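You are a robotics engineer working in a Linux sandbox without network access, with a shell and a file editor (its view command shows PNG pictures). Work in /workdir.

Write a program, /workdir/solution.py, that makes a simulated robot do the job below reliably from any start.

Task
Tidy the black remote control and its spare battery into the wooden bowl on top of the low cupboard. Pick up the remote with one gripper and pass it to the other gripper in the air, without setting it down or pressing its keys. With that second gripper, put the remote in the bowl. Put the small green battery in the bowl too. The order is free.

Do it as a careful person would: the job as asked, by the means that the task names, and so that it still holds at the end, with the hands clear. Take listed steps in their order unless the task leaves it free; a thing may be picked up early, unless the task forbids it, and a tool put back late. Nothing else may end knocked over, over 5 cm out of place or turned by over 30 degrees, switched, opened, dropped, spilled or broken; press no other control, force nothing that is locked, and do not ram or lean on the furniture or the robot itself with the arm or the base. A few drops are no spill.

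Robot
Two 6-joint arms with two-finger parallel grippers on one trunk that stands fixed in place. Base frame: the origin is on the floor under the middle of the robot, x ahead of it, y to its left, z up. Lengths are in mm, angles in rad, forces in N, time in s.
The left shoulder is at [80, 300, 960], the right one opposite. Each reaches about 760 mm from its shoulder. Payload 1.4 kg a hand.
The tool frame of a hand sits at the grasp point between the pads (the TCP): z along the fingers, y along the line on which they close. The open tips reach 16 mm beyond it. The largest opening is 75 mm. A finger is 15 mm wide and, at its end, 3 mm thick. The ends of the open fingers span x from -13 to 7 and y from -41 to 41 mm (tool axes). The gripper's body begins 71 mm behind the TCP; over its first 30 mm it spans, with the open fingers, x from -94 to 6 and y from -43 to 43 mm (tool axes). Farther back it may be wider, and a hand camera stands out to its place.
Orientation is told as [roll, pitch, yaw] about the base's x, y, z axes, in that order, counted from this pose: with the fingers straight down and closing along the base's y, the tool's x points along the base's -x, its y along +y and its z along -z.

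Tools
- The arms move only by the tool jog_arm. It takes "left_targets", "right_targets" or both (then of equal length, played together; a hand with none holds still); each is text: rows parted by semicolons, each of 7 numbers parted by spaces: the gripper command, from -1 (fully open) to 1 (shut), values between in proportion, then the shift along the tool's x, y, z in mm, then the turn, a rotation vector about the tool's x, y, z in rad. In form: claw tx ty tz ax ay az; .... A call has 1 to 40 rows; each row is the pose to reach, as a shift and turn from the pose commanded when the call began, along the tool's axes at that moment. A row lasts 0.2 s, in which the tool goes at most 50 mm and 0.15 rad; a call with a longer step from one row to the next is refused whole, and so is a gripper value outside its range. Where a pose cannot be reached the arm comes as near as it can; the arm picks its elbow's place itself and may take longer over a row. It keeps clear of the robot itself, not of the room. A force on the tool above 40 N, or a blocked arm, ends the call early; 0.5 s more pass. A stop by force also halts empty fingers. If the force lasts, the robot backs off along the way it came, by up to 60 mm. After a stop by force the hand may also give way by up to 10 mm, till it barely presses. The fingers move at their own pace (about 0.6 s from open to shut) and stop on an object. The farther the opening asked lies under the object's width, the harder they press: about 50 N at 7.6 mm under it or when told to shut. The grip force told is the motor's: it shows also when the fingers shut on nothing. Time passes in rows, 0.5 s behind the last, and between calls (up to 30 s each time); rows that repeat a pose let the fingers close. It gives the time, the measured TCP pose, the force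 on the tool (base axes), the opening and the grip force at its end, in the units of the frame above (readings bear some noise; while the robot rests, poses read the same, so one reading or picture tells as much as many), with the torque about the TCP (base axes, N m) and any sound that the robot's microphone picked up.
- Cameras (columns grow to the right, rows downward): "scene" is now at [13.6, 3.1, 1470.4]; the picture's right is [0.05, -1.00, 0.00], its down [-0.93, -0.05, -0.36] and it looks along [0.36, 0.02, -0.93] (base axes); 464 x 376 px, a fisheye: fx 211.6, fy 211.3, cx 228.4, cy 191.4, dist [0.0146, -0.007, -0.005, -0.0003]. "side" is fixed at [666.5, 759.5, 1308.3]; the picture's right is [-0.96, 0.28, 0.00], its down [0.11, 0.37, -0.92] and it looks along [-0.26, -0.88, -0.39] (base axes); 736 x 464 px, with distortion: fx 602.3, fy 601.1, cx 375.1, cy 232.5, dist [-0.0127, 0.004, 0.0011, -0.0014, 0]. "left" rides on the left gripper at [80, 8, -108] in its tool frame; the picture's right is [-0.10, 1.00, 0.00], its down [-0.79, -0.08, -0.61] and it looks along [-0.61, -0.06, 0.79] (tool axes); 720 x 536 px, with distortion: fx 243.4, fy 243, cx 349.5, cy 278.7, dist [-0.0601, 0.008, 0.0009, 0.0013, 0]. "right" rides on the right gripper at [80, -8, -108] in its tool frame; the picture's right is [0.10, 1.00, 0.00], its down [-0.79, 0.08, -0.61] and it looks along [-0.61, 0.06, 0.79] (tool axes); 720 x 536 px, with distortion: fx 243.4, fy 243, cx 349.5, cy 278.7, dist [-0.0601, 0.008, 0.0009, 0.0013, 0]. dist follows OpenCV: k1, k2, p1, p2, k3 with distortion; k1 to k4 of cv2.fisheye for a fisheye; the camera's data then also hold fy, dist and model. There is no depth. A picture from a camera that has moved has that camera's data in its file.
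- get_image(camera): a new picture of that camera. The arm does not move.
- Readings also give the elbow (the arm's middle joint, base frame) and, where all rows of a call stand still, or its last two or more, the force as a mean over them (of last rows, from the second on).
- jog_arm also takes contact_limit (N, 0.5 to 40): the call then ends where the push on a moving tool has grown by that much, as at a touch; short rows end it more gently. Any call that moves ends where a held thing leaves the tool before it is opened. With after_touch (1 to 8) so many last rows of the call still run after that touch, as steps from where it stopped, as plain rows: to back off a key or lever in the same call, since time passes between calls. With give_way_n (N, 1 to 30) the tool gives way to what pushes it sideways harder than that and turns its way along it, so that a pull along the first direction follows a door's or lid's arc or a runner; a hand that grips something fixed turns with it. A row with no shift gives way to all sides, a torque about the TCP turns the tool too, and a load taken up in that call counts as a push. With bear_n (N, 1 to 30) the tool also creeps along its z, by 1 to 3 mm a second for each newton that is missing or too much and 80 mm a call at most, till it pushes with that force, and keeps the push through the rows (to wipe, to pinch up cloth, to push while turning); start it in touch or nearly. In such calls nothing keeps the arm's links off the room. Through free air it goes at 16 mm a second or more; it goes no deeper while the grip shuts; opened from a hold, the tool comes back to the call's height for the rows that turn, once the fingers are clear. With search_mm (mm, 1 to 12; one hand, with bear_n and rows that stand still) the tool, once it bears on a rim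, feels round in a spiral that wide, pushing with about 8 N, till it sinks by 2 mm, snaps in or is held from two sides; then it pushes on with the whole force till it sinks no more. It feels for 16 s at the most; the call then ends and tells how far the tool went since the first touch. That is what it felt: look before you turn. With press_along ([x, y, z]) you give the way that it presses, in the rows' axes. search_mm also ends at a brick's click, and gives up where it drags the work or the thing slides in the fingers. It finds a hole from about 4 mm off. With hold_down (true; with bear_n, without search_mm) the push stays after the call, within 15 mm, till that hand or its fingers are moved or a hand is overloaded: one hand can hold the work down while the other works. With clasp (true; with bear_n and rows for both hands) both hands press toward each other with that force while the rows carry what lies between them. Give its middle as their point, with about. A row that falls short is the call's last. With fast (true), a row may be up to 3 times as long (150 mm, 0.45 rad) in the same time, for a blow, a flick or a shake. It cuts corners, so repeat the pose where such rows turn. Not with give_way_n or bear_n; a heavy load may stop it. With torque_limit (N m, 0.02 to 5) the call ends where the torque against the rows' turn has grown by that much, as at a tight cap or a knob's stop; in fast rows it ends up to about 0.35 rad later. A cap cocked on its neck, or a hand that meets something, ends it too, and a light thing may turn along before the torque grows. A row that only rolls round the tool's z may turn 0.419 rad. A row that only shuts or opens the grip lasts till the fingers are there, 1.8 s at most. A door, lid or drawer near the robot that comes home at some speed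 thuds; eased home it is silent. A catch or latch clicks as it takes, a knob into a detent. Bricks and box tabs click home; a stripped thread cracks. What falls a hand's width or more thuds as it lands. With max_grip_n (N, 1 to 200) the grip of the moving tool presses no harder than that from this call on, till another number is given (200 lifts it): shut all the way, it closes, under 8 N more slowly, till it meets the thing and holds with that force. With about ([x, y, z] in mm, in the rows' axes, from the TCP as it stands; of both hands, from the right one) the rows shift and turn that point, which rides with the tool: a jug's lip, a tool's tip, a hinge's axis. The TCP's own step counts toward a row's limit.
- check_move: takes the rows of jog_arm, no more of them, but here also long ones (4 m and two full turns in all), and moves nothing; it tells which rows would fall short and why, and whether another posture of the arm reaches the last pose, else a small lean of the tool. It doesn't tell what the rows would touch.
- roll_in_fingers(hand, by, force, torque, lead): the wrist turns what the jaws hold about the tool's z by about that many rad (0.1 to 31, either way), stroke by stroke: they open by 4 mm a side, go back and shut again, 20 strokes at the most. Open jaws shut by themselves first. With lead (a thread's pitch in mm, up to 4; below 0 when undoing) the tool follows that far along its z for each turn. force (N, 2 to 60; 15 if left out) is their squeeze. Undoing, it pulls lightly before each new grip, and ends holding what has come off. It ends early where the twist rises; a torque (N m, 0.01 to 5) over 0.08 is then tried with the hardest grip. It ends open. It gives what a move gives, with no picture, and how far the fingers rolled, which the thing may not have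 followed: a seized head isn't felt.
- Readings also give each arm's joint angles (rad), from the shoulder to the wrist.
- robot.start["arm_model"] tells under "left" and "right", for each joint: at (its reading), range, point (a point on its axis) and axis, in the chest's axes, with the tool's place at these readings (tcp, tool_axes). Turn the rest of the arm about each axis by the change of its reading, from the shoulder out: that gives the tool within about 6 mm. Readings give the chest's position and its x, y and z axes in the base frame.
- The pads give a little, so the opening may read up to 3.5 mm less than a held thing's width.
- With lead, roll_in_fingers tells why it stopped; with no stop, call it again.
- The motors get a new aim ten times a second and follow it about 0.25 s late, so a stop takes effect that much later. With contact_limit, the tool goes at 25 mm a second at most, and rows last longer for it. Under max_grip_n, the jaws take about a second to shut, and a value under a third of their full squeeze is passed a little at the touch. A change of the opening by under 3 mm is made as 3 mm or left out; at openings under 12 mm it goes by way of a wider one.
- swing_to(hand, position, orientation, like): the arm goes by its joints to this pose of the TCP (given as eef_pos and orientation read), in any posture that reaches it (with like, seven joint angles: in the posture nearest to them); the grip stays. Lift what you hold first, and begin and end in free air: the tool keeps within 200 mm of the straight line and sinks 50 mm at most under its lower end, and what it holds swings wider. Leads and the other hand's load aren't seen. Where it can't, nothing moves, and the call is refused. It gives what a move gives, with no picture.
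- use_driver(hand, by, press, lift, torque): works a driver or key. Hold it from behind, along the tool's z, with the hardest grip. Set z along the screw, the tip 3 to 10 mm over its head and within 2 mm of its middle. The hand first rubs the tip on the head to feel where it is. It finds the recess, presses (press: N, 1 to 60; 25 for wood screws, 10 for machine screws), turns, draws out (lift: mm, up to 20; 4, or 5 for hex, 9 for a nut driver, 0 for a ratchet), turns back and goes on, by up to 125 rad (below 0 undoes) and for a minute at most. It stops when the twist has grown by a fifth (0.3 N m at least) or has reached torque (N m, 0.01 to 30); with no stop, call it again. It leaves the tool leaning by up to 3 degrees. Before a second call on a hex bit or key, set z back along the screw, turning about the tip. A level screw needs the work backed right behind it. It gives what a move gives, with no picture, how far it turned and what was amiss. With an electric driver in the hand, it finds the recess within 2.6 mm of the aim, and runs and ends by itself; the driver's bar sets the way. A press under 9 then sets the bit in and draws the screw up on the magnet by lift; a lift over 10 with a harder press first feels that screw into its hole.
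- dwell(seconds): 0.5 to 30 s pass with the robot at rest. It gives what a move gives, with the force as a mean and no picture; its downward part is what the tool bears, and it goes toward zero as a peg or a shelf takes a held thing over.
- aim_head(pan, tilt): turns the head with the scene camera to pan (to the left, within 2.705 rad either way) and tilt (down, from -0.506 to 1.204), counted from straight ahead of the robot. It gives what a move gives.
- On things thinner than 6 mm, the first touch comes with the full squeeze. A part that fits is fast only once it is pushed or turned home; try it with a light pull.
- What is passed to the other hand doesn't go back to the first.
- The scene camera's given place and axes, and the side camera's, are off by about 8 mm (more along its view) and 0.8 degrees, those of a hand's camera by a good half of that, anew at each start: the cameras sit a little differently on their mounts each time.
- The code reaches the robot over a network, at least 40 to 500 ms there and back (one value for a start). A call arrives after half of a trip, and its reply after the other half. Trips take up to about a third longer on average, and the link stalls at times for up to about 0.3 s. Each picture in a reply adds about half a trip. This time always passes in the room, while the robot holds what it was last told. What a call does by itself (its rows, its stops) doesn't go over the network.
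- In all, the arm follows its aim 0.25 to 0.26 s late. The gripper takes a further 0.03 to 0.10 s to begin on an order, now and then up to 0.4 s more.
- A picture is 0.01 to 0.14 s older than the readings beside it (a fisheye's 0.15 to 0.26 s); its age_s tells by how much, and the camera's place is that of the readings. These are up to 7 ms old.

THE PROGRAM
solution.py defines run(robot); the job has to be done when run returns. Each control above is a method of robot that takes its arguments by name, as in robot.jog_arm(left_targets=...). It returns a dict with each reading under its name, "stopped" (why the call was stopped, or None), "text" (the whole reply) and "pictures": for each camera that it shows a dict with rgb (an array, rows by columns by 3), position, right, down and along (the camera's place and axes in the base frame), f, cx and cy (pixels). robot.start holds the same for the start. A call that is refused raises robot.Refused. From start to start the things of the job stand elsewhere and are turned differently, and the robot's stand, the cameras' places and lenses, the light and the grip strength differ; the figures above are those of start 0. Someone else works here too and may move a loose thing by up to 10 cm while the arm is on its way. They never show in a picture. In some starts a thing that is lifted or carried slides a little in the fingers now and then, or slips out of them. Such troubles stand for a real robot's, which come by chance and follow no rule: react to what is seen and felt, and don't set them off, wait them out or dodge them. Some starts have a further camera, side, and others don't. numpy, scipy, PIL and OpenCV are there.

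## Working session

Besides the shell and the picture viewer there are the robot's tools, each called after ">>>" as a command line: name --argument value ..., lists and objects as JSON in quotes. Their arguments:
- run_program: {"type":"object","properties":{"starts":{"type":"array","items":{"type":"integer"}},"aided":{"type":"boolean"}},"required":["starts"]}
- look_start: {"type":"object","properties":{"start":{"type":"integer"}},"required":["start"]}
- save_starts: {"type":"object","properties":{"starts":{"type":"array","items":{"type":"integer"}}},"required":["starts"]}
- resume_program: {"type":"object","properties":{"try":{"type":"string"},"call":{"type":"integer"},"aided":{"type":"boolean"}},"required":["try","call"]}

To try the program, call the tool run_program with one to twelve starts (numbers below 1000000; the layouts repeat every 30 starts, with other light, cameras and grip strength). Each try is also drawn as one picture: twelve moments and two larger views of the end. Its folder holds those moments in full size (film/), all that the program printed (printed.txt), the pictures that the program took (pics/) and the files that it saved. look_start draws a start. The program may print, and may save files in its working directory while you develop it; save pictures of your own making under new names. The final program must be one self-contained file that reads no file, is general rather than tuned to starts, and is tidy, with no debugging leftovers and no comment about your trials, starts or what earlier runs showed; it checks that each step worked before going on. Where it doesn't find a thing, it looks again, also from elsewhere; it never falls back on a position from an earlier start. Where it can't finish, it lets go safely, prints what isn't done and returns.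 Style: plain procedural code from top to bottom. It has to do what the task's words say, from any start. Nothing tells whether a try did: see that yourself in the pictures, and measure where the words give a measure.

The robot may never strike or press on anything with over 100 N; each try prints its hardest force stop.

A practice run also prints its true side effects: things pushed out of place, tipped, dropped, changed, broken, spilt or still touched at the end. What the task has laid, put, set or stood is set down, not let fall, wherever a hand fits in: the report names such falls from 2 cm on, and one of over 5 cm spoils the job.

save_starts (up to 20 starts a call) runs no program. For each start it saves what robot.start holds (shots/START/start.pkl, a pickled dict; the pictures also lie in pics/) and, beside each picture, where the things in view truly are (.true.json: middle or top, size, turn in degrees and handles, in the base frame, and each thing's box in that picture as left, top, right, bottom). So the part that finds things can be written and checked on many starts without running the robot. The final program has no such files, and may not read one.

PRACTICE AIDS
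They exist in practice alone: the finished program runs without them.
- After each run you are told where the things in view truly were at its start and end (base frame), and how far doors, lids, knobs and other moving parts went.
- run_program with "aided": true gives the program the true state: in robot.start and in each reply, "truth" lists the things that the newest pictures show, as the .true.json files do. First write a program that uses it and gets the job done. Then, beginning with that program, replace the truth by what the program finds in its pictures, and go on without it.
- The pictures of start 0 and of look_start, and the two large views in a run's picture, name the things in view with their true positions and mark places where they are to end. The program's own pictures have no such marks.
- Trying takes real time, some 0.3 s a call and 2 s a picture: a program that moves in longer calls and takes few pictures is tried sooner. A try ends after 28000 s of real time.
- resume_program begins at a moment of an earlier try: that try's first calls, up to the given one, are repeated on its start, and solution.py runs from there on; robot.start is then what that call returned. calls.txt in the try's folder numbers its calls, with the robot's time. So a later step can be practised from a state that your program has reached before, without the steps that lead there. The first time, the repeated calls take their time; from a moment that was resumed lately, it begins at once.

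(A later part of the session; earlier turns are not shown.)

```bash
cd /workdir; cat dev/lib.py dev/t11.py dev/lay.py; cat dev/kin.py; ls dev runs; python dev/lay.py
```

```text
import kin,time,pickle,glob
for f in sorted(glob.glob('/workdir/src/[0-9]_*.py')): exec(compile(open(f).read(),f,'exec'))
np.set_printoptions(precision=1,suppress=True,linewidth=170)
def true_pose(t,name):
    c=np.array(t['centre'],float)
    if name=='bowl': return pose_of(c+[0,0,55])
    return pose_of(c,turn(z=(t['yaw']+90)*DEG))
NAMES={'remote':'remote control','battery':'rechargeable battery','bowl':'wooden salad bowl'}
def err(T,G):
    a=np.degrees(np.arctan2(T[1,0],T[0,0])-np.arctan2(G[1,0],G[0,0]));return np.r_[T[:3,3]-G[:3,3],(a+90)%180-90,np.degrees(T[:2,2])]
def fake(d):
    rb=SimpleNamespace(get_image=lambda camera:{'pictures':d['pictures']})
    return SimpleNamespace(robot=rb,now=d,mount={},mount_quality={h:-1 for h in HANDS})
def draw(view,name,T,im,col):
    C=inverse(view.pose)@T;P,_=thing_outline(name)(C);u,ok=pixels(view.picture,placed(C,P))
    for p in u[ok]: cv2.circle(im,tuple(int(v) for v in p.round()),0,col,-1)
from lib import *
for s in kin.SS:
    d,th=kin.load(s);rig=fake(d);t=time.time()
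    for h in HANDS: calibrate(rig,h,d['pictures'][h])
    o=[]
    v=look(rig,'scene')
    for n in NAMES:
        T=locate(v,n);o.append(n[:3]+' '+('None' if T is None else str(err(T,true_pose(th[NAMES[n]],n))[[0,1,3]].round().astype(int))))
    for h,n in(('right','remote'),('right','battery'),('left','bowl')):
        v=look(rig,h);T=locate(v,n,by_hand=True);o.append('h'+n[:3]+' '+('None' if T is None else str(err(T,true_pose(th[NAMES[n]],n)).round().astype(int))))
    print(s,'%.2f %.2f'%tuple(rig.mount_quality.values()),' '.join(o).replace('  ',' ').replace('  ',' '),'%.1fs'%(time.time()-t))
import json,glob,pickle,os
import numpy as np
for s in sorted(int(x) for x in os.listdir('shots')):
    if not os.path.exists(f'shots/{s}/start.pkl'): continue
    d=pickle.load(open(f'shots/{s}/start.pkl','rb'))
    th={}
    for f in glob.glob(f'shots/{s}/pics/*.true.json'):
        for t in json.load(open(f))['things']:
            th[(t['name'],tuple(t['centre']))]=t
    print('==',s,d['left_eef_pos'],d['right_eef_pos'],d['head pan, tilt'],d['chest position'], {c:p['rgb'].shape[:2] for c,p in d['pictures'].items()})
    for k,t in sorted(th.items()):
        if 'key' in k[0] and 'power' not in k[0]: continue
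        print('    ',t['name'],t['centre'],t.get('size'),t.get('yaw'),t.get('tilt'),t.get('foot_top_z'))
import numpy as np, pickle, json, glob, os, cv2
from scipy.spatial.transform import Rotation as Rot
R0=np.diag([-1.,1,-1])
def rv(v): return Rot.from_rotvec(v).as_matrix()
def ori2R(o): return Rot.from_euler('xyz',o).as_matrix()@R0
def R2ori(R): return Rot.from_matrix(R@R0).as_euler('xyz')
def fk(m,q,chest=np.array([0,0,960.])):
    R=np.eye(3);t=np.zeros(3)
    for i in range(7):
        a=np.array(m['axis'][i])
        if not a.any(): continue
        Ri=rv(a/np.linalg.norm(a)*(q[i]-m['at'][i])); p=np.array(m['point'][i])
        t=t+R@(p-Ri@p); R=R@Ri
    return R@np.array(m['tcp'])+t+chest, R@np.array(m['tool_axes']).T
def project(pic,P,pos=None,R=None):
    if R is None: R=np.array([pic['right'],pic['down'],pic['along']]).T
    if pos is None: pos=np.array(pic['position'])
    c=(np.atleast_2d(P)-pos)@R
    d=np.array(pic['dist'],float)
    if pic['model']=='fisheye':
        r=np.hypot(c[:,0],c[:,1]); th=np.arctan2(r,c[:,2])
        td=th*(1+d[0]*th**2+d[1]*th**4+d[2]*th**6+d[3]*th**8)
        x=c[:,0]/r*td;y=c[:,1]/r*td
    else:
        a=c[:,0]/c[:,2];b=c[:,1]/c[:,2];r2=a*a+b*b;k=1+d[0]*r2+d[1]*r2**2+d[4]*r2**3
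        x=a*k+2*d[2]*a*b+d[3]*(r2+2*a*a);y=b*k+d[2]*(r2+2*b*b)+2*d[3]*a*b
    return np.c_[x*pic['f']+pic['cx'],y*pic['fy']+pic['cy']]
def load(s):
    d=pickle.load(open(f'/workdir/shots/{s}/start.pkl','rb'));th={}
    for f in glob.glob(f'/workdir/shots/{s}/pics/*.true.json'):
        for t in json.load(open(f))['things']: th[t['name']]=t
    return d,th
SS=[s for s in sorted(int(x) for x in os.listdir('/workdir/shots')) if os.path.exists(f'/workdir/shots/{s}/start.pkl')]
def ik(hand,p,R):
    base=np.array([60.,300 if hand=='left' else -300]); s=-1 if hand=='left' else 1
    W=np.array(p)-166.3*R[:,2]-44*R[:,0]
    az=np.arctan2(W[1]-base[1],W[0]-base[0])
    er=np.array([np.cos(az),np.sin(az),0]); et=np.array([-np.sin(az),np.cos(az),0]); ez=np.array([0,0,1.])
    z=R[:,2]; pitch=np.arctan2(-z[2],z@er); side=np.arcsin(z@et)
    l=np.cos(pitch)*er-np.sin(pitch)*ez; n=np.cross(et,l)
    roll=np.arctan2(np.cross(n,R[:,0])@z,n@R[:,0])
    r=np.linalg.norm(W[:2]-base)-20-74*np.cos(pitch); h=W[2]-960+74*np.sin(pitch)
    D=np.hypot(r,h); a,b=264.,np.hypot(245,60)
    if D>a+b: return None,a+b-D
    bend=np.arccos((D*D-a*a-b*b)/(2*a*b))
    q2=np.arctan2(r,h)-np.arctan2(b*np.sin(bend),a+b*np.cos(bend))
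    q3=bend+np.arctan2(60,245)
    q4=pitch-(q2+q3-np.pi/2)
    return np.array([s*az,q2,0,q3,q4,np.pi/2-s*side,s*roll]),a+b-D
def rays(pic,uv):
    uv=np.asarray(uv,float).reshape(-1,1,2)
    K=np.array([[pic['f'],0,pic['cx']],[0,pic['fy'],pic['cy']],[0,0,1]])
    if pic['model']=='fisheye': n=cv2.fisheye.undistortPoints(uv,K,np.array(pic['dist'],float))
    else: n=cv2.undistortPointsIter(uv,K,np.array(pic['dist'],float),None,None,(3,30,1e-6))
    n=np.c_[n.reshape(-1,2),np.ones(len(uv))]
    return n/np.linalg.norm(n,axis=1)[:,None]
def mount(pic,st,h):
    R=ori2R(st[h+'_orientation']);p=np.array(st[h+'_eef_pos'])
    return R.T@(pic['position']-p),R.T@np.array([pic['right'],pic['down'],pic['along']]).T
dev:
a.png
crop.py
head.py
kin.py
lay.py
lib.py
m_scene_0.png
m_scene_15.png
m_side_0.png
mont.py
t1.py
t10.py
t11.py
t2.py
t3.py
t4.py
t5.py
t6.py
t7.py
t8.py
t9.py

runs:
003_start15
004_start15
005_start15
== 0 [306.5, 300.5, 885.4] [399.0, -299.4, 885.0] [0.052, 1.201] [-0.2, 0.1, 960.0] {'scene': (376, 464), 'right': (536, 720), 'left': (536, 720), 'side': (464, 736)}
     left games cupboard drawer [493.0, 325.0, 671.0] None None None None
     rechargeable battery [560.0, -36.0, 807.0] [14.0, 50.0, 14.0] 94.0 0 [800.0, 814.0]
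     remote control [694.0, -181.0, 809.0] [48.0, 180.0, 18.0] 87.0 0 [800.0, 818.0]
     remote control power key [628.0, -177.0, 820.0] None None None None
     right games cupboard drawer [493.0, -125.0, 671.0] None None None None
     slate coaster [681.0, 401.0, 803.0] [96.0, 96.0, 6.0] -90.0 0 [800.0, 806.0]
     slate coaster [682.0, 398.0, 809.0] [96.0, 96.0, 6.0] -93.0 0 [806.0, 812.0]
     wooden salad bowl [475.0, 160.0, 855.0] [220.0, 217.0, 110.0] 97.0 0 [800.0, 910.0]
== 1 [305.7, 300.4, 885.4] [397.4, -303.2, 884.7] [0.021, 0.969] [0.1, 0.1, 960.0] {'scene': (376, 464), 'right': (536, 720), 'left': (536, 720), 'side': (464, 736)}
     film disc [624.0, 561.0, 801.0] [120.0, 120.0, 2.0] -180.0 0 [800.0, 802.0]
     left games cupboard drawer [493.0, 375.0, 671.0] None None None None
     rechargeable battery [408.0, 10.0, 807.0] [14.0, 50.0, 14.0] -133.0 0 [800.0, 814.0]
     remote control [570.0, -168.0, 809.0] [48.0, 180.0, 18.0] -64.0 0 [800.0, 818.0]
     remote control power key [629.0, -139.0, 820.0] None None None None
     right games cupboard drawer [493.0, -75.0, 671.0] None None None None
     slate coaster [572.0, 448.0, 809.0] [96.0, 96.0, 6.0] -93.0 0 [806.0, 812.0]
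     wooden salad bowl [530.0, 235.0, 855.0] [220.0, 217.0, 110.0] 88.0 0 [800.0, 910.0]
== 2 [394.4, 300.0, 889.7] [398.1, -299.6, 884.1] [-0.496, 1.122] [-0.2, -0.0, 959.8] {'scene': (376, 464), 'right': (536, 720), 'left': (536, 720), 'side': (464, 736)}
     film disc [635.0, 391.0, 801.0] [120.0, 120.0, 2.0] -180.0 0 [800.0, 802.0]
     left games cupboard drawer [443.0, 275.0, 671.0] None None None None
     rechargeable battery [547.0, -159.0, 807.0] [14.0, 50.0, 14.0] 138.0 0 [800.0, 814.0]
     remote control [439.0, -270.0, 809.0] [48.0, 180.0, 18.0] 14.0 0 [800.0, 818.0]
     remote control power key [424.0, -206.0, 820.0] None None None None
     right games cupboard drawer [443.0, -175.0, 671.0] None None None None
     slate coaster [582.0, 282.0, 803.0] [96.0, 96.0, 6.0] -90.0 0 [800.0, 806.0]
     slate coaster [583.0, 279.0, 809.0] [96.0, 96.0, 6.0] -93.0 0 [806.0, 812.0]
     wooden salad bowl [541.0, 81.0, 855.0] [220.0, 217.0, 110.0] 81.0 0 [800.0, 910.0]
== 3 [395.1, 301.6, 892.0] [396.7, -300.7, 885.6] [0.623, 1.028] [0.1, 0.2, 960.0] {'scene': (376, 464), 'right': (536, 720), 'left': (536, 720), 'side': (464, 736)}
     film disc [636.0, 561.0, 801.0] [120.0, 120.0, 2.0] -180.0 0 [800.0, 802.0]
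     left games cupboard drawer [493.0, 375.0, 671.0] None None None None
     rechargeable battery [575.0, 125.0, 807.0] [14.0, 50.0, 14.0] -147.0 0 [800.0, 814.0]
     remote control [535.0, -59.0, 809.0] [48.0, 180.0, 18.0] 58.0 0 [800.0, 818.0]
     remote control power key [479.0, -24.0, 820.0] None None None None
     right games cupboard drawer [493.0, -75.0, 671.0] None None None None
     slate coaster [583.0, 451.0, 803.0] [96.0, 96.0, 6.0] -90.0 0 [800.0, 806.0]
     slate coaster [584.0, 448.0, 809.0] [96.0, 96.0, 6.0] -93.0 0 [806.0, 812.0]
     wooden salad bowl [456.0, 313.0, 855.0] [220.0, 217.0, 110.0] 180.0 0 [800.0, 910.0]
== 5 [397.6, 299.7, 885.5] [397.9, -300.6, 884.7] [-0.401, 1.201] [0.1, -0.2, 960.0] {'scene': (376, 464), 'right': (536, 720), 'left': (536, 720), 'side': (464, 736)}
     film disc [635.0, 404.0, 801.0] [120.0, 120.0, 2.0] -180.0 0 [800.0, 802.0]
     left games cupboard drawer [443.0, 275.0, 671.0] None None None None
     rechargeable battery [468.0, -94.0, 807.0] [14.0, 50.0, 14.0] 160.0 0 [800.0, 814.0]
     remote control [438.0, -325.0, 809.0] [48.0, 180.0, 18.0] -35.0 0 [800.0, 818.0]
     remote control power key [475.0, -271.0, 820.0] None None None None
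     right games cupboard drawer [443.0, -175.0, 671.0] None None None None
     slate coaster [582.0, 295.0, 803.0] [96.0, 96.0, 6.0] -90.0 0 [800.0, 806.0]
     slate coaster [583.0, 292.0, 809.0] [96.0, 96.0, 6.0] -93.0 0 [806.0, 812.0]
     wooden salad bowl [437.0, 85.0, 855.0] [220.0, 217.0, 110.0] 72.0 0 [800.0, 910.0]
== 6 [306.8, 298.3, 884.7] [399.2, -299.8, 884.3] [-0.194, 1.009] [0.1, -0.1, 960.0] {'scene': (376, 464), 'right': (536, 720), 'left': (536, 720), 'side': (464, 736)}
     film disc [615.0, 511.0, 801.0] [120.0, 120.0, 2.0] -180.0 0 [800.0, 802.0]
     left games cupboard drawer [493.0, 325.0, 671.0] None None None None
     rechargeable battery [431.0, -46.0, 807.0] [14.0, 50.0, 14.0] -54.0 0 [800.0, 814.0]
     remote control [513.0, -241.0, 809.0] [48.0, 180.0, 18.0] 93.0 0 [800.0, 818.0]
     remote control power key [447.0, -244.0, 820.0] None None None None
     right games cupboard drawer [493.0, -125.0, 671.0] None None None None
     slate coaster [562.0, 401.0, 803.0] [96.0, 96.0, 6.0] -90.0 0 [800.0, 806.0]
     slate coaster [563.0, 398.0, 809.0] [96.0, 96.0, 6.0] -93.0 0 [806.0, 812.0]
     wooden salad bowl [486.0, 155.0, 855.0] [220.0, 217.0, 110.0] -112.0 0 [800.0, 910.0]
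== 7 [395.1, 301.1, 887.0] [396.0, -297.4, 884.0] [-0.307, 0.864] [0.1, 0.0, 959.8] {'scene': (376, 464), 'right': (536, 720), 'left': (536, 720), 'side': (464, 736)}
     film disc [635.0, 535.0, 801.0] [120.0, 120.0, 2.0] -180.0 0 [800.0, 802.0]
     left games cupboard drawer [443.0, 375.0, 671.0] None None None None
     rechargeable battery [483.0, -56.0, 807.0] [14.0, 50.0, 14.0] -110.0 0 [800.0, 814.0]
     remote control [403.0, -166.0, 809.0] [48.0, 180.0, 18.0] 72.0 0 [800.0, 818.0]
     remote control power key [340.0, -146.0, 820.0] None None None None
     right games cupboard drawer [443.0, -75.0, 671.0] None None None None
     slate coaster [582.0, 426.0, 803.0] [96.0, 96.0, 6.0] -90.0 0 [800.0, 806.0]
     slate coaster [583.0, 423.0, 809.0] [96.0, 96.0, 6.0] -93.0 0 [806.0, 812.0]
     wooden salad bowl [450.0, 221.0, 855.0] [220.0, 217.0, 110.0] -172.0 0 [800.0, 910.0]
== 8 [396.8, 300.5, 885.3] [397.8, -301.9, 884.4] [0.094, 0.805] [-0.1, -0.1, 960.1] {'scene': (376, 464), 'right': (536, 720), 'left': (536, 720), 'side': (464, 736)}
     left games cupboard drawer [493.0, 325.0, 671.0] None None None None
     rechargeable battery [488.0, -103.0, 807.0] [14.0, 50.0, 14.0] 110.0 0 [800.0, 814.0]
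     remote control [559.0, -266.0, 809.0] [48.0, 180.0, 18.0] 51.0 0 [800.0, 818.0]
     remote control power key [508.0, -224.0, 820.0] None None None None
     right games cupboard drawer [493.0, -125.0, 671.0] None None None None
     slate coaster [684.0, 401.0, 803.0] [96.0, 96.0, 6.0] -90.0 0 [800.0, 806.0]
     slate coaster [685.0, 398.0, 809.0] [96.0, 96.0, 6.0] -93.0 0 [806.0, 812.0]
     wooden salad bowl [587.0, 144.0, 855.0] [220.0, 217.0, 110.0] 47.0 0 [800.0, 910.0]
== 9 [396.7, 301.0, 885.3] [397.5, -299.7, 884.3] [-0.086, 1.201] [-0.2, -0.2, 960.0] {'scene': (376, 464), 'right': (536, 720), 'left': (536, 720), 'side': (464, 736)}
     film disc [735.0, 527.0, 801.0] [120.0, 120.0, 2.0] -180.0 0 [800.0, 802.0]
     left games cupboard drawer [543.0, 375.0, 671.0] None None None None
     rechargeable battery [643.0, -87.0, 807.0] [14.0, 50.0, 14.0] 157.0 0 [800.0, 814.0]
     remote control [456.0, -235.0, 809.0] [48.0, 180.0, 18.0] -6.0 0 [800.0, 818.0]
     remote control power key [463.0, -169.0, 820.0] None None None None
     right games cupboard drawer [543.0, -75.0, 671.0] None None None None
     slate coaster [683.0, 414.0, 809.0] [96.0, 96.0, 6.0] -93.0 0 [806.0, 812.0]
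     wooden salad bowl [624.0, 179.0, 855.0] [220.0, 217.0, 110.0] -71.0 0 [800.0, 910.0]
== 10 [393.8, 300.5, 891.8] [397.9, -303.3, 884.7] [0.485, 1.058] [0.0, -0.0, 959.9] {'scene': (376, 464), 'right': (536, 720), 'left': (536, 720), 'side': (464, 736)}
     film disc [735.0, 488.0, 801.0] [120.0, 120.0, 2.0] -180.0 0 [800.0, 802.0]
     left games cupboard drawer [543.0, 375.0, 671.0] None None None None
     rechargeable battery [667.0, -55.0, 807.0] [14.0, 50.0, 14.0] 8.0 0 [800.0, 814.0]
     remote control [658.0, -201.0, 809.0] [48.0, 180.0, 18.0] 2.0 0 [800.0, 818.0]
     remote control power key [656.0, -135.0, 820.0] None None None None
     right games cupboard drawer [543.0, -75.0, 671.0] None None None None
     slate coaster [682.0, 379.0, 803.0] [96.0, 96.0, 6.0] -90.0 0 [800.0, 806.0]
     slate coaster [683.0, 376.0, 809.0] [96.0, 96.0, 6.0] -93.0 0 [806.0, 812.0]
     wooden salad bowl [588.0, 142.0, 855.0] [220.0, 217.0, 110.0] 29.0 0 [800.0, 910.0]
== 11 [295.7, 247.2, 888.1] [341.6, -520.0, 886.8] [0.147, 1.028] [0.1, 0.1, 960.0] {'scene': (376, 464), 'right': (536, 720), 'left': (536, 720), 'side': (464, 736)}
     film disc [632.0, 511.0, 801.0] [120.0, 120.0, 2.0] -180.0 0 [800.0, 802.0]
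     left games cupboard drawer [493.0, 325.0, 671.0] None None None None
     rechargeable battery [542.0, 102.0, 807.0] [14.0, 50.0, 14.0] 139.0 0 [800.0, 814.0]
     remote control [545.0, -290.0, 809.0] [48.0, 180.0, 18.0] 140.0 0 [800.0, 818.0]
     remote control power key [502.0, -340.0, 820.0] None None None None
     slate coaster [579.0, 401.0, 803.0] [96.0, 96.0, 6.0] -90.0 0 [800.0, 806.0]
     slate coaster [580.0, 398.0, 809.0] [96.0, 96.0, 6.0] -93.0 0 [806.0, 812.0]
< truncated lines 231-249 >
...0, 354.0, 803.0] [96.0, 96.0, 6.0] -90.0 0 [800.0, 806.0]
     slate coaster [633.0, 351.0, 809.0] [96.0, 96.0, 6.0] -93.0 0 [806.0, 812.0]
     wooden salad bowl [443.0, 226.0, 855.0] [220.0, 217.0, 110.0] -86.0 0 [800.0, 910.0]
== 14 [397.9, 303.1, 884.8] [395.7, -303.4, 883.8] [-0.251, 0.717] [0.0, -0.0, 960.1] {'scene': (376, 464), 'right': (536, 720), 'left': (536, 720), 'side': (464, 736)}
     film disc [670.0, 511.0, 801.0] [120.0, 120.0, 2.0] -180.0 0 [800.0, 802.0]
     left games cupboard drawer [443.0, 325.0, 671.0] None None None None
     rechargeable battery [352.0, 23.0, 807.0] [14.0, 50.0, 14.0] 55.0 0 [800.0, 814.0]
     remote control [563.0, -216.0, 809.0] [48.0, 180.0, 18.0] 2.0 0 [800.0, 818.0]
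     remote control power key [561.0, -150.0, 820.0] None None None None
     right games cupboard drawer [443.0, -125.0, 671.0] None None None None
     slate coaster [617.0, 401.0, 803.0] [96.0, 96.0, 6.0] -90.0 0 [800.0, 806.0]
     slate coaster [618.0, 398.0, 809.0] [96.0, 96.0, 6.0] -93.0 0 [806.0, 812.0]
     wooden salad bowl [574.0, 171.0, 855.0] [220.0, 217.0, 110.0] 67.0 0 [800.0, 910.0]
== 15 [302.6, 300.2, 886.6] [398.4, -299.0, 884.5] [-0.033, 1.063] [0.0, 0.1, 960.1] {'scene': (376, 464), 'right': (536, 720), 'left': (536, 720), 'side': (464, 736)}
     left games cupboard drawer [493.0, 325.0, 671.0] None None None None
     rechargeable battery [433.0, -53.0, 807.0] [14.0, 50.0, 14.0] 35.0 0 [800.0, 814.0]
     remote control [486.0, -204.0, 809.0] [48.0, 180.0, 18.0] 15.0 0 [800.0, 818.0]
     remote control power key [469.0, -140.0, 820.0] None None None None
     right games cupboard drawer [493.0, -125.0, 671.0] None None None None
     slate coaster [662.0, 398.0, 809.0] [96.0, 96.0, 6.0] -93.0 0 [806.0, 812.0]
     wooden salad bowl [486.0, 170.0, 855.0] [220.0, 217.0, 110.0] 168.0 0 [800.0, 910.0]
== 16 [306.8, 299.7, 885.0] [399.0, -299.5, 884.5] [0.403, 1.201] [0.0, -0.0, 959.9] {'scene': (376, 464), 'right': (536, 720), 'left': (536, 720), 'side': (464, 736)}
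     left games cupboard drawer [493.0, 325.0, 671.0] None None None None
     rechargeable battery [532.0, 12.0, 807.0] [14.0, 50.0, 14.0] -57.0 0 [800.0, 814.0]
     remote control [399.0, -132.0, 809.0] [48.0, 180.0, 18.0] -155.0 0 [800.0, 818.0]
     remote control power key [426.0, -192.0, 820.0] None None None None
     right games cupboard drawer [493.0, -125.0, 671.0] None None None None
     slate coaster [597.0, 401.0, 803.0] [96.0, 96.0, 6.0] -90.0 0 [800.0, 806.0]
     slate coaster [598.0, 398.0, 809.0] [96.0, 96.0, 6.0] -93.0 0 [806.0, 812.0]
     wooden salad bowl [502.0, 199.0, 855.0] [220.0, 217.0, 110.0] 173.0 0 [800.0, 910.0]
== 17 [307.4, 301.8, 885.0] [397.5, -302.6, 883.9] [-0.22, 1.03] [0.1, -0.1, 960.0] {'scene': (376, 464), 'right': (536, 720), 'left': (536, 720), 'side': (464, 736)}
     left games cupboard drawer [493.0, 325.0, 671.0] None None None None
     rechargeable battery [497.0, 7.0, 807.0] [14.0, 50.0, 14.0] -126.0 0 [800.0, 814.0]
     remote control [521.0, -279.0, 809.0] [48.0, 180.0, 18.0] -166.0 0 [800.0, 818.0]
     remote control power key [537.0, -343.0, 820.0] None None None None
     right games cupboard drawer [493.0, -125.0, 671.0] None None None None
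     slate coaster [593.0, 401.0, 803.0] [96.0, 96.0, 6.0] -90.0 0 [800.0, 806.0]
     slate coaster [594.0, 398.0, 809.0] [96.0, 96.0, 6.0] -93.0 0 [806.0, 812.0]
     wooden salad bowl [520.0, 211.0, 855.0] [220.0, 217.0, 110.0] -89.0 0 [800.0, 910.0]
== 18 [399.0, 301.1, 886.2] [397.4, -302.9, 884.5] [0.25, 1.065] [-0.1, 0.0, 960.0] {'scene': (376, 464), 'right': (536, 720), 'left': (536, 720), 'side': (464, 736)}
     film disc [685.0, 445.0, 801.0] [120.0, 120.0, 2.0] -180.0 0 [800.0, 802.0]
     left games cupboard drawer [493.0, 325.0, 671.0] None None None None
     rechargeable battery [428.0, -45.0, 807.0] [14.0, 50.0, 14.0] -118.0 0 [800.0, 814.0]
     remote control [495.0, -276.0, 809.0] [48.0, 180.0, 18.0] 27.0 0 [800.0, 818.0]
     remote control power key [465.0, -217.0, 820.0] None None None None
     right games cupboard drawer [493.0, -125.0, 671.0] None None None None
     slate coaster [632.0, 336.0, 803.0] [96.0, 96.0, 6.0] -90.0 0 [800.0, 806.0]
     slate coaster [633.0, 333.0, 809.0] [96.0, 96.0, 6.0] -93.0 0 [806.0, 812.0]
     wooden salad bowl [551.0, 134.0, 855.0] [220.0, 217.0, 110.0] 83.0 0 [800.0, 910.0]
== 19 [305.5, 302.3, 884.6] [397.2, -300.0, 884.3] [-0.283, 0.735] [-0.0, -0.0, 960.1] {'scene': (376, 464), 'right': (536, 720), 'left': (536, 720), 'side': (464, 736)}
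     left games cupboard drawer [493.0, 325.0, 671.0] None None None None
     rechargeable battery [563.0, -68.0, 807.0] [14.0, 50.0, 14.0] 100.0 0 [800.0, 814.0]
     remote control [462.0, -203.0, 809.0] [48.0, 180.0, 18.0] -29.0 0 [800.0, 818.0]
     remote control power key [493.0, -145.0, 820.0] None None None None
     right games cupboard drawer [493.0, -125.0, 671.0] None None None None
     slate coaster [578.0, 401.0, 803.0] [96.0, 96.0, 6.0] -90.0 0 [800.0, 806.0]
     slate coaster [579.0, 398.0, 809.0] [96.0, 96.0, 6.0] -93.0 0 [806.0, 812.0]
     wooden salad bowl [465.0, 142.0, 855.0] [220.0, 217.0, 110.0] -44.0 0 [800.0, 910.0]
== 20 [308.9, 302.3, 885.8] [397.8, -302.9, 884.5] [-0.215, 0.707] [0.0, 0.1, 960.0] {'scene': (376, 464), 'right': (536, 720), 'left': (536, 720), 'side': (464, 736)}
     left games cupboard drawer [493.0, 375.0, 671.0] None None None None
     rechargeable battery [455.0, 1.0, 807.0] [14.0, 50.0, 14.0] -89.0 0 [800.0, 814.0]
     remote control [621.0, -167.0, 809.0] [48.0, 180.0, 18.0] 169.0 0 [800.0, 818.0]
     remote control power key [608.0, -232.0, 820.0] None None None None
     right games cupboard drawer [493.0, -75.0, 671.0] None None None None
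     slate coaster [675.0, 451.0, 803.0] [96.0, 96.0, 6.0] -90.0 0 [800.0, 806.0]
     slate coaster [676.0, 448.0, 809.0] [96.0, 96.0, 6.0] -93.0 0 [806.0, 812.0]
     wooden salad bowl [503.0, 238.0, 855.0] [220.0, 217.0, 110.0] 22.0 0 [800.0, 910.0]
== 21 [401.0, 301.9, 889.2] [398.1, -300.7, 884.3] [0.086, 1.201] [0.0, 0.1, 960.1] {'scene': (376, 464), 'right': (536, 720), 'left': (536, 720), 'side': (464, 736)}
     film disc [593.0, 511.0, 801.0] [120.0, 120.0, 2.0] -180.0 0 [800.0, 802.0]
     left games cupboard drawer [443.0, 325.0, 671.0] None None None None
     rechargeable battery [383.0, 75.0, 807.0] [14.0, 50.0, 14.0] -77.0 0 [800.0, 814.0]
     remote control [524.0, -180.0, 809.0] [48.0, 180.0, 18.0] -148.0 0 [800.0, 818.0]
     remote control power key [559.0, -236.0, 820.0] None None None None
     right games cupboard drawer [443.0, -125.0, 671.0] None None None None
     slate coaster [540.0, 401.0, 803.0] [96.0, 96.0, 6.0] -90.0 0 [800.0, 806.0]
     slate coaster [541.0, 398.0, 809.0] [96.0, 96.0, 6.0] -93.0 0 [806.0, 812.0]
     wooden salad bowl [413.0, 263.0, 855.0] [220.0, 217.0, 110.0] 180.0 0 [800.0, 910.0]
== 22 [306.2, 299.8, 884.5] [398.2, -301.9, 884.0] [0.113, 0.723] [-0.0, -0.1, 959.9] {'scene': (376, 464), 'right': (536, 720), 'left': (536, 720), 'side': (464, 736)}
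     film disc [685.0, 442.0, 801.0] [120.0, 120.0, 2.0] -180.0 0 [800.0, 802.0]
     left games cupboard drawer [493.0, 325.0, 671.0] None None None None
     rechargeable battery [421.0, -115.0, 807.0] [14.0, 50.0, 14.0] -55.0 0 [800.0, 814.0]
     remote control [563.0, -251.0, 809.0] [48.0, 180.0, 18.0] -172.0 0 [800.0, 818.0]
     remote control power key [572.0, -316.0, 820.0] None None None None
     right games cupboard drawer [493.0, -125.0, 671.0] None None None None
     slate coaster [632.0, 333.0, 803.0] [96.0, 96.0, 6.0] -90.0 0 [800.0, 806.0]
     slate coaster [633.0, 330.0, 809.0] [96.0, 96.0, 6.0] -93.0 0 [806.0, 812.0]
     wooden salad bowl [505.0, 194.0, 855.0] [220.0, 217.0, 110.0] 180.0 0 [800.0, 910.0]
== 23 [304.4, 302.6, 888.4] [397.5, -301.2, 884.5] [-0.134, 0.89] [0.0, -0.1, 960.1] {'scene': (376, 464), 'right': (536, 720), 'left': (536, 720), 'side': (464, 736)}
     left games cupboard drawer [543.0, 375.0, 671.0] None None None None
     rechargeable battery [496.0, 21.0, 807.0] [14.0, 50.0, 14.0] -63.0 0 [800.0, 814.0]
     remote control [660.0, -236.0, 809.0] [48.0, 180.0, 18.0] 142.0 0 [800.0, 818.0]
     remote control power key [619.0, -288.0, 820.0] None None None None
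     right games cupboard drawer [543.0, -75.0, 671.0] None None None None
     slate coaster [710.0, 451.0, 803.0] [96.0, 96.0, 6.0] -90.0 0 [800.0, 806.0]
     slate coaster [711.0, 448.0, 809.0] [96.0, 96.0, 6.0] -93.0 0 [806.0, 812.0]
     wooden salad bowl [517.0, 377.0, 855.0] [220.0, 217.0, 110.0] -80.0 0 [800.0, 910.0]
== 24 [496.8, 303.1, 885.9] [399.1, -300.1, 884.2] [-0.305, 0.841] [-0.0, 0.1, 959.9] {'scene': (376, 464), 'right': (536, 720), 'left': (536, 720), 'side': (464, 736)}
     film disc [633.0, 511.0, 801.0] [120.0, 120.0, 2.0] -180.0 0 [800.0, 802.0]
     left games cupboard drawer [493.0, 325.0, 671.0] None None None None
     lounge blind slat 28 [915.0, 201.0, 1000.0] None None None None
     lounge blind slat 29 [915.0, 201.0, 956.0] None None None None
     rechargeable battery [522.0, -57.0, 807.0] [14.0, 50.0, 14.0] 148.0 0 [800.0, 814.0]
     remote control [448.0, -249.0, 809.0] [48.0, 180.0, 18.0] 110.0 0 [800.0, 818.0]
     remote control power key [386.0, -272.0, 820.0] None None None None
     right games cupboard drawer [493.0, -125.0, 671.0] None None None None
     slate coaster [580.0, 401.0, 803.0] [96.0, 96.0, 6.0] -90.0 0 [800.0, 806.0]
     slate coaster [581.0, 398.0, 809.0] [96.0, 96.0, 6.0] -93.0 0 [806.0, 812.0]
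     wooden salad bowl [506.0, 179.0, 855.0] [220.0, 217.0, 110.0] -18.0 0 [800.0, 910.0]
== 25 [398.4, 297.8, 887.1] [398.5, -300.1, 885.7] [-0.084, 1.201] [-0.1, -0.0, 960.0] {'scene': (376, 464), 'right': (536, 720), 'left': (536, 720), 'side': (464, 736)}
     film disc [615.0, 511.0, 801.0] [120.0, 120.0, 2.0] -180.0 0 [800.0, 802.0]
     left games cupboard drawer [493.0, 325.0, 671.0] None None None None
     rechargeable battery [421.0, 104.0, 807.0] [14.0, 50.0, 14.0] 78.0 0 [800.0, 814.0]
     remote control [472.0, -101.0, 809.0] [48.0, 180.0, 18.0] 64.0 0 [800.0, 818.0]
     remote control power key [413.0, -72.0, 820.0] None None None None
     right games cupboard drawer [493.0, -125.0, 671.0] None None None None
     slate coaster [562.0, 401.0, 803.0] [96.0, 96.0, 6.0] -90.0 0 [800.0, 806.0]
     slate coaster [563.0, 398.0, 809.0] [96.0, 96.0, 6.0] -93.0 0 [806.0, 812.0]
     wooden salad bowl [435.0, 263.0, 855.0] [220.0, 217.0, 110.0] 180.0 0 [800.0, 910.0]
== 26 [396.6, 301.1, 884.6] [397.3, -302.7, 884.7] [0.356, 0.745] [-0.2, 0.1, 960.1] {'scene': (376, 464), 'right': (536, 720), 'left': (536, 720), 'side': (464, 736)}
     film disc [724.0, 511.0, 801.0] [120.0, 120.0, 2.0] -180.0 0 [800.0, 802.0]
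     left games cupboard drawer [493.0, 325.0, 671.0] None None None None
     rechargeable battery [606.0, 13.0, 807.0] [14.0, 50.0, 14.0] 133.0 0 [800.0, 814.0]
     remote control [558.0, -141.0, 809.0] [48.0, 180.0, 18.0] 74.0 0 [800.0, 818.0]
     remote control power key [494.0, -123.0, 820.0] None None None None
     right games cupboard drawer [493.0, -125.0, 671.0] None None None None
     slate coaster [672.0, 398.0, 809.0] [96.0, 96.0, 6.0] -93.0 0 [806.0, 812.0]
     wooden salad bowl [619.0, 191.0, 855.0] [220.0, 217.0, 110.0] -89.0 0 [800.0, 910.0]
== 27 [396.6, 302.9, 884.9] [398.1, -301.2, 884.1] [0.204, 0.937] [-0.2, 0.1, 960.0] {'scene': (376, 464), 'right': (536, 720), 'left': (536, 720), 'side': (464, 736)}
     left games cupboard drawer [543.0, 375.0, 671.0] None None None None
     rechargeable battery [509.0, -64.0, 807.0] [14.0, 50.0, 14.0] 62.0 0 [800.0, 814.0]
     remote control [496.0, -197.0, 809.0] [48.0, 180.0, 18.0] 7.0 0 [800.0, 818.0]
     remote control power key [488.0, -131.0, 820.0] None None None None
     right games cupboard drawer [543.0, -75.0, 671.0] None None None None
     slate coaster [682.0, 378.0, 803.0] [96.0, 96.0, 6.0] -90.0 0 [800.0, 806.0]
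     slate coaster [683.0, 375.0, 809.0] [96.0, 96.0, 6.0] -93.0 0 [806.0, 812.0]
     wooden salad bowl [621.0, 179.0, 855.0] [220.0, 217.0, 110.0] 84.0 0 [800.0, 910.0]
== 28 [398.0, 303.2, 885.2] [397.7, -303.1, 884.1] [-0.115, 1.045] [-0.0, -0.0, 960.0] {'scene': (376, 464), 'right': (536, 720), 'left': (536, 720), 'side': (464, 736)}
     film disc [680.0, 511.0, 801.0] [120.0, 120.0, 2.0] -180.0 0 [800.0, 802.0]
     left games cupboard drawer [443.0, 325.0, 671.0] None None None None
     rechargeable battery [435.0, 60.0, 807.0] [14.0, 50.0, 14.0] 111.0 0 [800.0, 814.0]
     remote control [390.0, -278.0, 809.0] [48.0, 180.0, 18.0] -5.0 0 [800.0, 818.0]
     remote control power key [396.0, -212.0, 820.0] None None None None
     right games cupboard drawer [443.0, -125.0, 671.0] None None None None
     slate coaster [627.0, 401.0, 803.0] [96.0, 96.0, 6.0] -90.0 0 [800.0, 806.0]
     slate coaster [628.0, 398.0, 809.0] [96.0, 96.0, 6.0] -93.0 0 [806.0, 812.0]
     wooden salad bowl [452.0, 212.0, 855.0] [220.0, 217.0, 110.0] -86.0 0 [800.0, 910.0]
== 29 [397.4, 299.9, 885.2] [397.7, -300.3, 884.3] [0.347, 1.075] [-0.0, -0.0, 960.0] {'scene': (376, 464), 'right': (536, 720), 'left': (536, 720), 'side': (464, 736)}
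     film disc [734.0, 561.0, 801.0] [120.0, 120.0, 2.0] -180.0 0 [800.0, 802.0]
     left games cupboard drawer [493.0, 375.0, 671.0] None None None None
     rechargeable battery [598.0, -86.0, 807.0] [14.0, 50.0, 14.0] 176.0 0 [800.0, 814.0]
     remote control [558.0, -198.0, 809.0] [48.0, 180.0, 18.0] -78.0 0 [800.0, 818.0]
     remote control power key [623.0, -185.0, 820.0] None None None None
     right games cupboard drawer [493.0, -75.0, 671.0] None None None None
     slate coaster [681.0, 451.0, 803.0] [96.0, 96.0, 6.0] -90.0 0 [800.0, 806.0]
     slate coaster [682.0, 448.0, 809.0] [96.0, 96.0, 6.0] -93.0 0 [806.0, 812.0]
     wooden salad bowl [440.0, 269.0, 855.0] [220.0, 217.0, 110.0] 179.0 0 [800.0, 910.0]
== 34 [400.2, 297.9, 886.5] [397.2, -301.0, 884.1] [0.428, 0.628] [-0.1, 0.1, 960.0] {'scene': (376, 464), 'right': (536, 720), 'left': (536, 720), 'side': (464, 736)}
     film disc [598.0, 561.0, 801.0] [120.0, 120.0, 2.0] -180.0 0 [800.0, 802.0]
     left games cupboard drawer [443.0, 375.0, 671.0] None None None None
     rechargeable battery [519.0, -22.0, 807.0] [14.0, 50.0, 14.0] -53.0 0 [800.0, 814.0]
     remote control [455.0, -150.0, 809.0] [48.0, 180.0, 18.0] -40.0 0 [800.0, 818.0]
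     remote control power key [497.0, -99.0, 820.0] None None None None
     right games cupboard drawer [443.0, -75.0, 671.0] None None None None
     slate coaster [545.0, 451.0, 803.0] [96.0, 96.0, 6.0] -90.0 0 [800.0, 806.0]
     slate coaster [546.0, 448.0, 809.0] [96.0, 96.0, 6.0] -93.0 0 [806.0, 812.0]
     wooden salad bowl [409.0, 263.0, 855.0] [220.0, 217.0, 110.0] 179.0 0 [800.0, 910.0]
```

View /workdir/start0/pics/000_side.png

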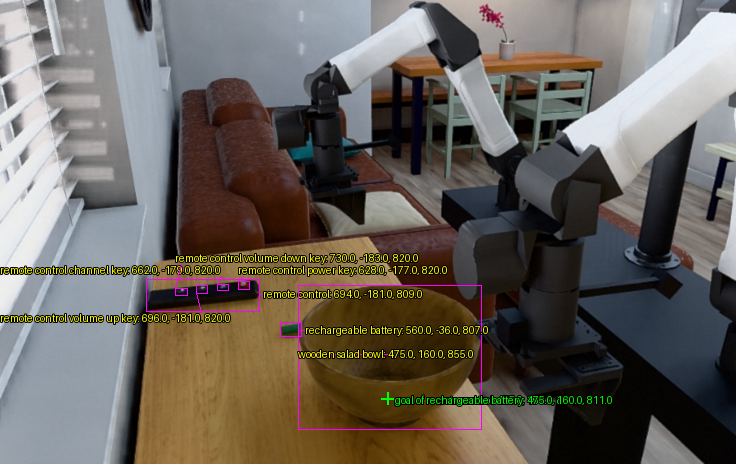

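```bash
cd /workdir; cat solution.py | head -60; ls runs/004_start15 runs/004_start15/pics; head -20 runs/004_start15/calls.txt
```

```text
import numpy as np, pickle, time
from scipy.spatial.transform import Rotation as Rot
np.set_printoptions(precision=1,suppress=True,linewidth=200)
R0=np.diag([-1.,1,-1])
def rv(v): return Rot.from_rotvec(v).as_matrix()
def ori2R(o): return Rot.from_euler('xyz',o).as_matrix()@R0
def R2ori(R): return Rot.from_matrix(R@R0).as_euler('xyz')
def fk(m,q,chest=np.array([0,0,960.])):
    R=np.eye(3);t=np.zeros(3)
    for i in range(7):
        a=np.array(m['axis'][i])
        if not a.any(): continue
        Ri=rv(a/np.linalg.norm(a)*(q[i]-m['at'][i])); p=np.array(m['point'][i])
        t=t+R@(p-Ri@p); R=R@Ri
    return R@np.array(m['tcp'])+t+chest, R@np.array(m['tool_axes']).T
def ik(hand,p,R):
    base=np.array([60.,300 if hand=='left' else -300]); s=-1 if hand=='left' else 1
    W=np.array(p)-166.3*R[:,2]-44*R[:,0]
    az=np.arctan2(W[1]-base[1],W[0]-base[0])
    er=np.array([np.cos(az),np.sin(az),0]); et=np.array([-np.sin(az),np.cos(az),0]); ez=np.array([0,0,1.])
    z=R[:,2]; pitch=np.arctan2(-z[2],z@er); side=np.arcsin(z@et)
    l=np.cos(pitch)*er-np.sin(pitch)*ez; n=np.cross(et,l)
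    roll=np.arctan2(np.cross(n,R[:,0])@z,n@R[:,0])
    r=np.linalg.norm(W[:2]-base)-20-74*np.cos(pitch); h=W[2]-960+74*np.sin(pitch)
    D=np.hypot(r,h); a,b=264.,np.hypot(245,60)
    if D>a+b: return None,a+b-D
    bend=np.arccos((D*D-a*a-b*b)/(2*a*b))
    q2=np.arctan2(r,h)-np.arctan2(b*np.sin(bend),a+b*np.cos(bend))
    q3=bend+np.arctan2(60,245)
    q4=pitch-(q2+q3-np.pi/2)
    return np.array([s*az,q2,0,q3,q4,np.pi/2-s*side,s*roll]),a+b-D

def run(robot):
    log=[]
    cmd={}
    def rec(tag,h,r):
        qc=ik(h,*cmd[h])[0]; q=np.array(r[h+'_joint angles'])
        log.append((tag,h,cmd[h],qc,r))
        print(tag,h,r['time_s'],r['stopped'],'dp',np.array(r[h+'_eef_pos'])-cmd[h][0],'dq',1000*(q-qc)[[0,1,3,4,5,6]],'F',r[h+'_wrist_force'])
    def jog(h,p,R,tag,step=30,hold=0,**kw):
        a,B=cmd[h]; d=B.T@(np.array(p)-a); w=Rot.from_matrix(B.T@R).as_rotvec()
        n=int(max(1,np.ceil(np.linalg.norm(d)/step),np.ceil(np.linalg.norm(w)/0.12)))
        rows=';'.join('%.3f %.2f %.2f %.2f %.4f %.4f %.4f'%(-1,*(d*k/n),*(w*k/n)) for k in list(range(1,n+1))+[n]*hold)
        r=robot.jog_arm(**{h+'_targets':rows},**kw); cmd[h]=(np.array(p),R); rec(tag,h,r)
    robot.jog_arm(left_targets='-1 0 0 -40 0 0 0;-1 0 0 -80 0 0 0;-1 0 0 -110 0 0 0',right_targets='-1 0 0 -10 0 0 0;-1 0 0 -20 0 0 0;-1 0 0 -30 0 0 0')
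    rng=np.random.default_rng(0)
    for h,p0,R in (('right',np.array([480,-150,920.]),rv([0,0,0.35])@rv([0,-0.4,0])@R0),('left',np.array([380,300,990.]),rv([0,-0.3,0])@R0)):
        r=robot.swing_to(hand=h,position=p0.tolist(),orientation=R2ori(R).tolist()); cmd[h]=(p0,R); rec('swing',h,r)
        rec('dwell',h,robot.dwell(seconds=2))
        for k in range(4): jog(h,p0,R,'still')
        for k in range(1,9): jog(h,p0+[0,0,2*k],R,'up2')
        for k in range(7,-9,-1): jog(h,p0+[0,0,2*k],R,'dn2')
        for step in (40,5):
            for k in range(8):
                jog(h,p0+rng.uniform(-25,25,3),rv(rng.normal(0,0.05,3))@R,'rnd%d'%step,step=step)
            rec('dwell',h,robot.dwell(seconds=1))
    pickle.dump(log,open('log.pkl','wb'))
runs/004_start15:
calls.txt
film
film.png
log.pkl
pics
printed.txt
solution.py

runs/004_start15/pics:
000_left.json
000_left.png
000_right.json
000_right.png
000_scene.json
000_scene.png
000_side.json
000_side.png
003_scene.json
003_scene.png
007_right.json
007_right.png
008_side.json
008_side.png
011_right.json
011_right.png
013_right.json
013_right.png
014_side.json
014_side.png
024_right.json
024_right.png
025_side.json
025_side.png
027_right.json
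027_right.png
028_side.json
028_side.png
033_right.json
033_right.png
036_right.json
036_right.png
037_side.json
037_side.png
044_left.json
044_left.png
045_side.json
045_side.png
047_left.json
047_left.png
1 1.3 s jog_arm
2 2.7 s aim_head
3 3.1 s get_image
4 4.6 s swing_to
5 5.6 s jog_arm
6 6.7 s jog_arm
7 6.9 s get_image
8 7.4 s get_image
9 9.0 s jog_arm
10 9.4 s get_image
11 11.0 s jog_arm
12 11.3 s get_image
13 11.7 s get_image
14 12.9 s jog_arm
15 13.9 s jog_arm
16 15.0 s jog_arm
17 16.0 s jog_arm
18 17.0 s jog_arm
19 20.4 s jog_arm
20 21.4 s jog_arm
```

```bash
cd /workdir; cat dev/mont.py; python - <<'E'
import cv2,numpy as np
fs=['011_right','013_right','027_right','033_right','044_left','047_left']
ims=[cv2.resize(cv2.imread(f'runs/004_start15/pics/{f}.png'),(540,402)) for f in fs]
cv2.imwrite('dev/a.png',np.vstack([np.hstack(ims[:3]),np.hstack(ims[3:])]))
E
```

```text
import pickle,os,cv2,numpy as np,sys
ss=[s for s in sorted(int(x) for x in os.listdir('shots')) if os.path.exists(f'shots/{s}/start.pkl')]
D={s:pickle.load(open(f'shots/{s}/start.pkl','rb')) for s in ss}
for cam,n,cols,sc in (('scene',15,4,1.0),('side',30,5,0.5)):
  for k in range(0,30,n):
    ims=[]
    for s in ss[k:k+n]:
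        im=D[s]['pictures'][cam]['rgb'][:,:,::-1].copy()
        im=cv2.resize(im,None,fx=sc,fy=sc,interpolation=cv2.INTER_AREA)
        cv2.putText(im,str(s),(5,25),0,0.8,(0,255,255),2); ims.append(im)
    while len(ims)%cols: ims.append(ims[0]*0)
    cv2.imwrite(f'dev/m_{cam}_{k}.png',np.vstack([np.hstack(ims[i:i+cols]) for i in range(0,len(ims),cols)]))
for s in ss:
    p=D[s]['pictures']
    print(s,[ (c,p[c]['f'],p[c]['cx'],p[c]['cy']) for c in p], p['side']['position'])
```

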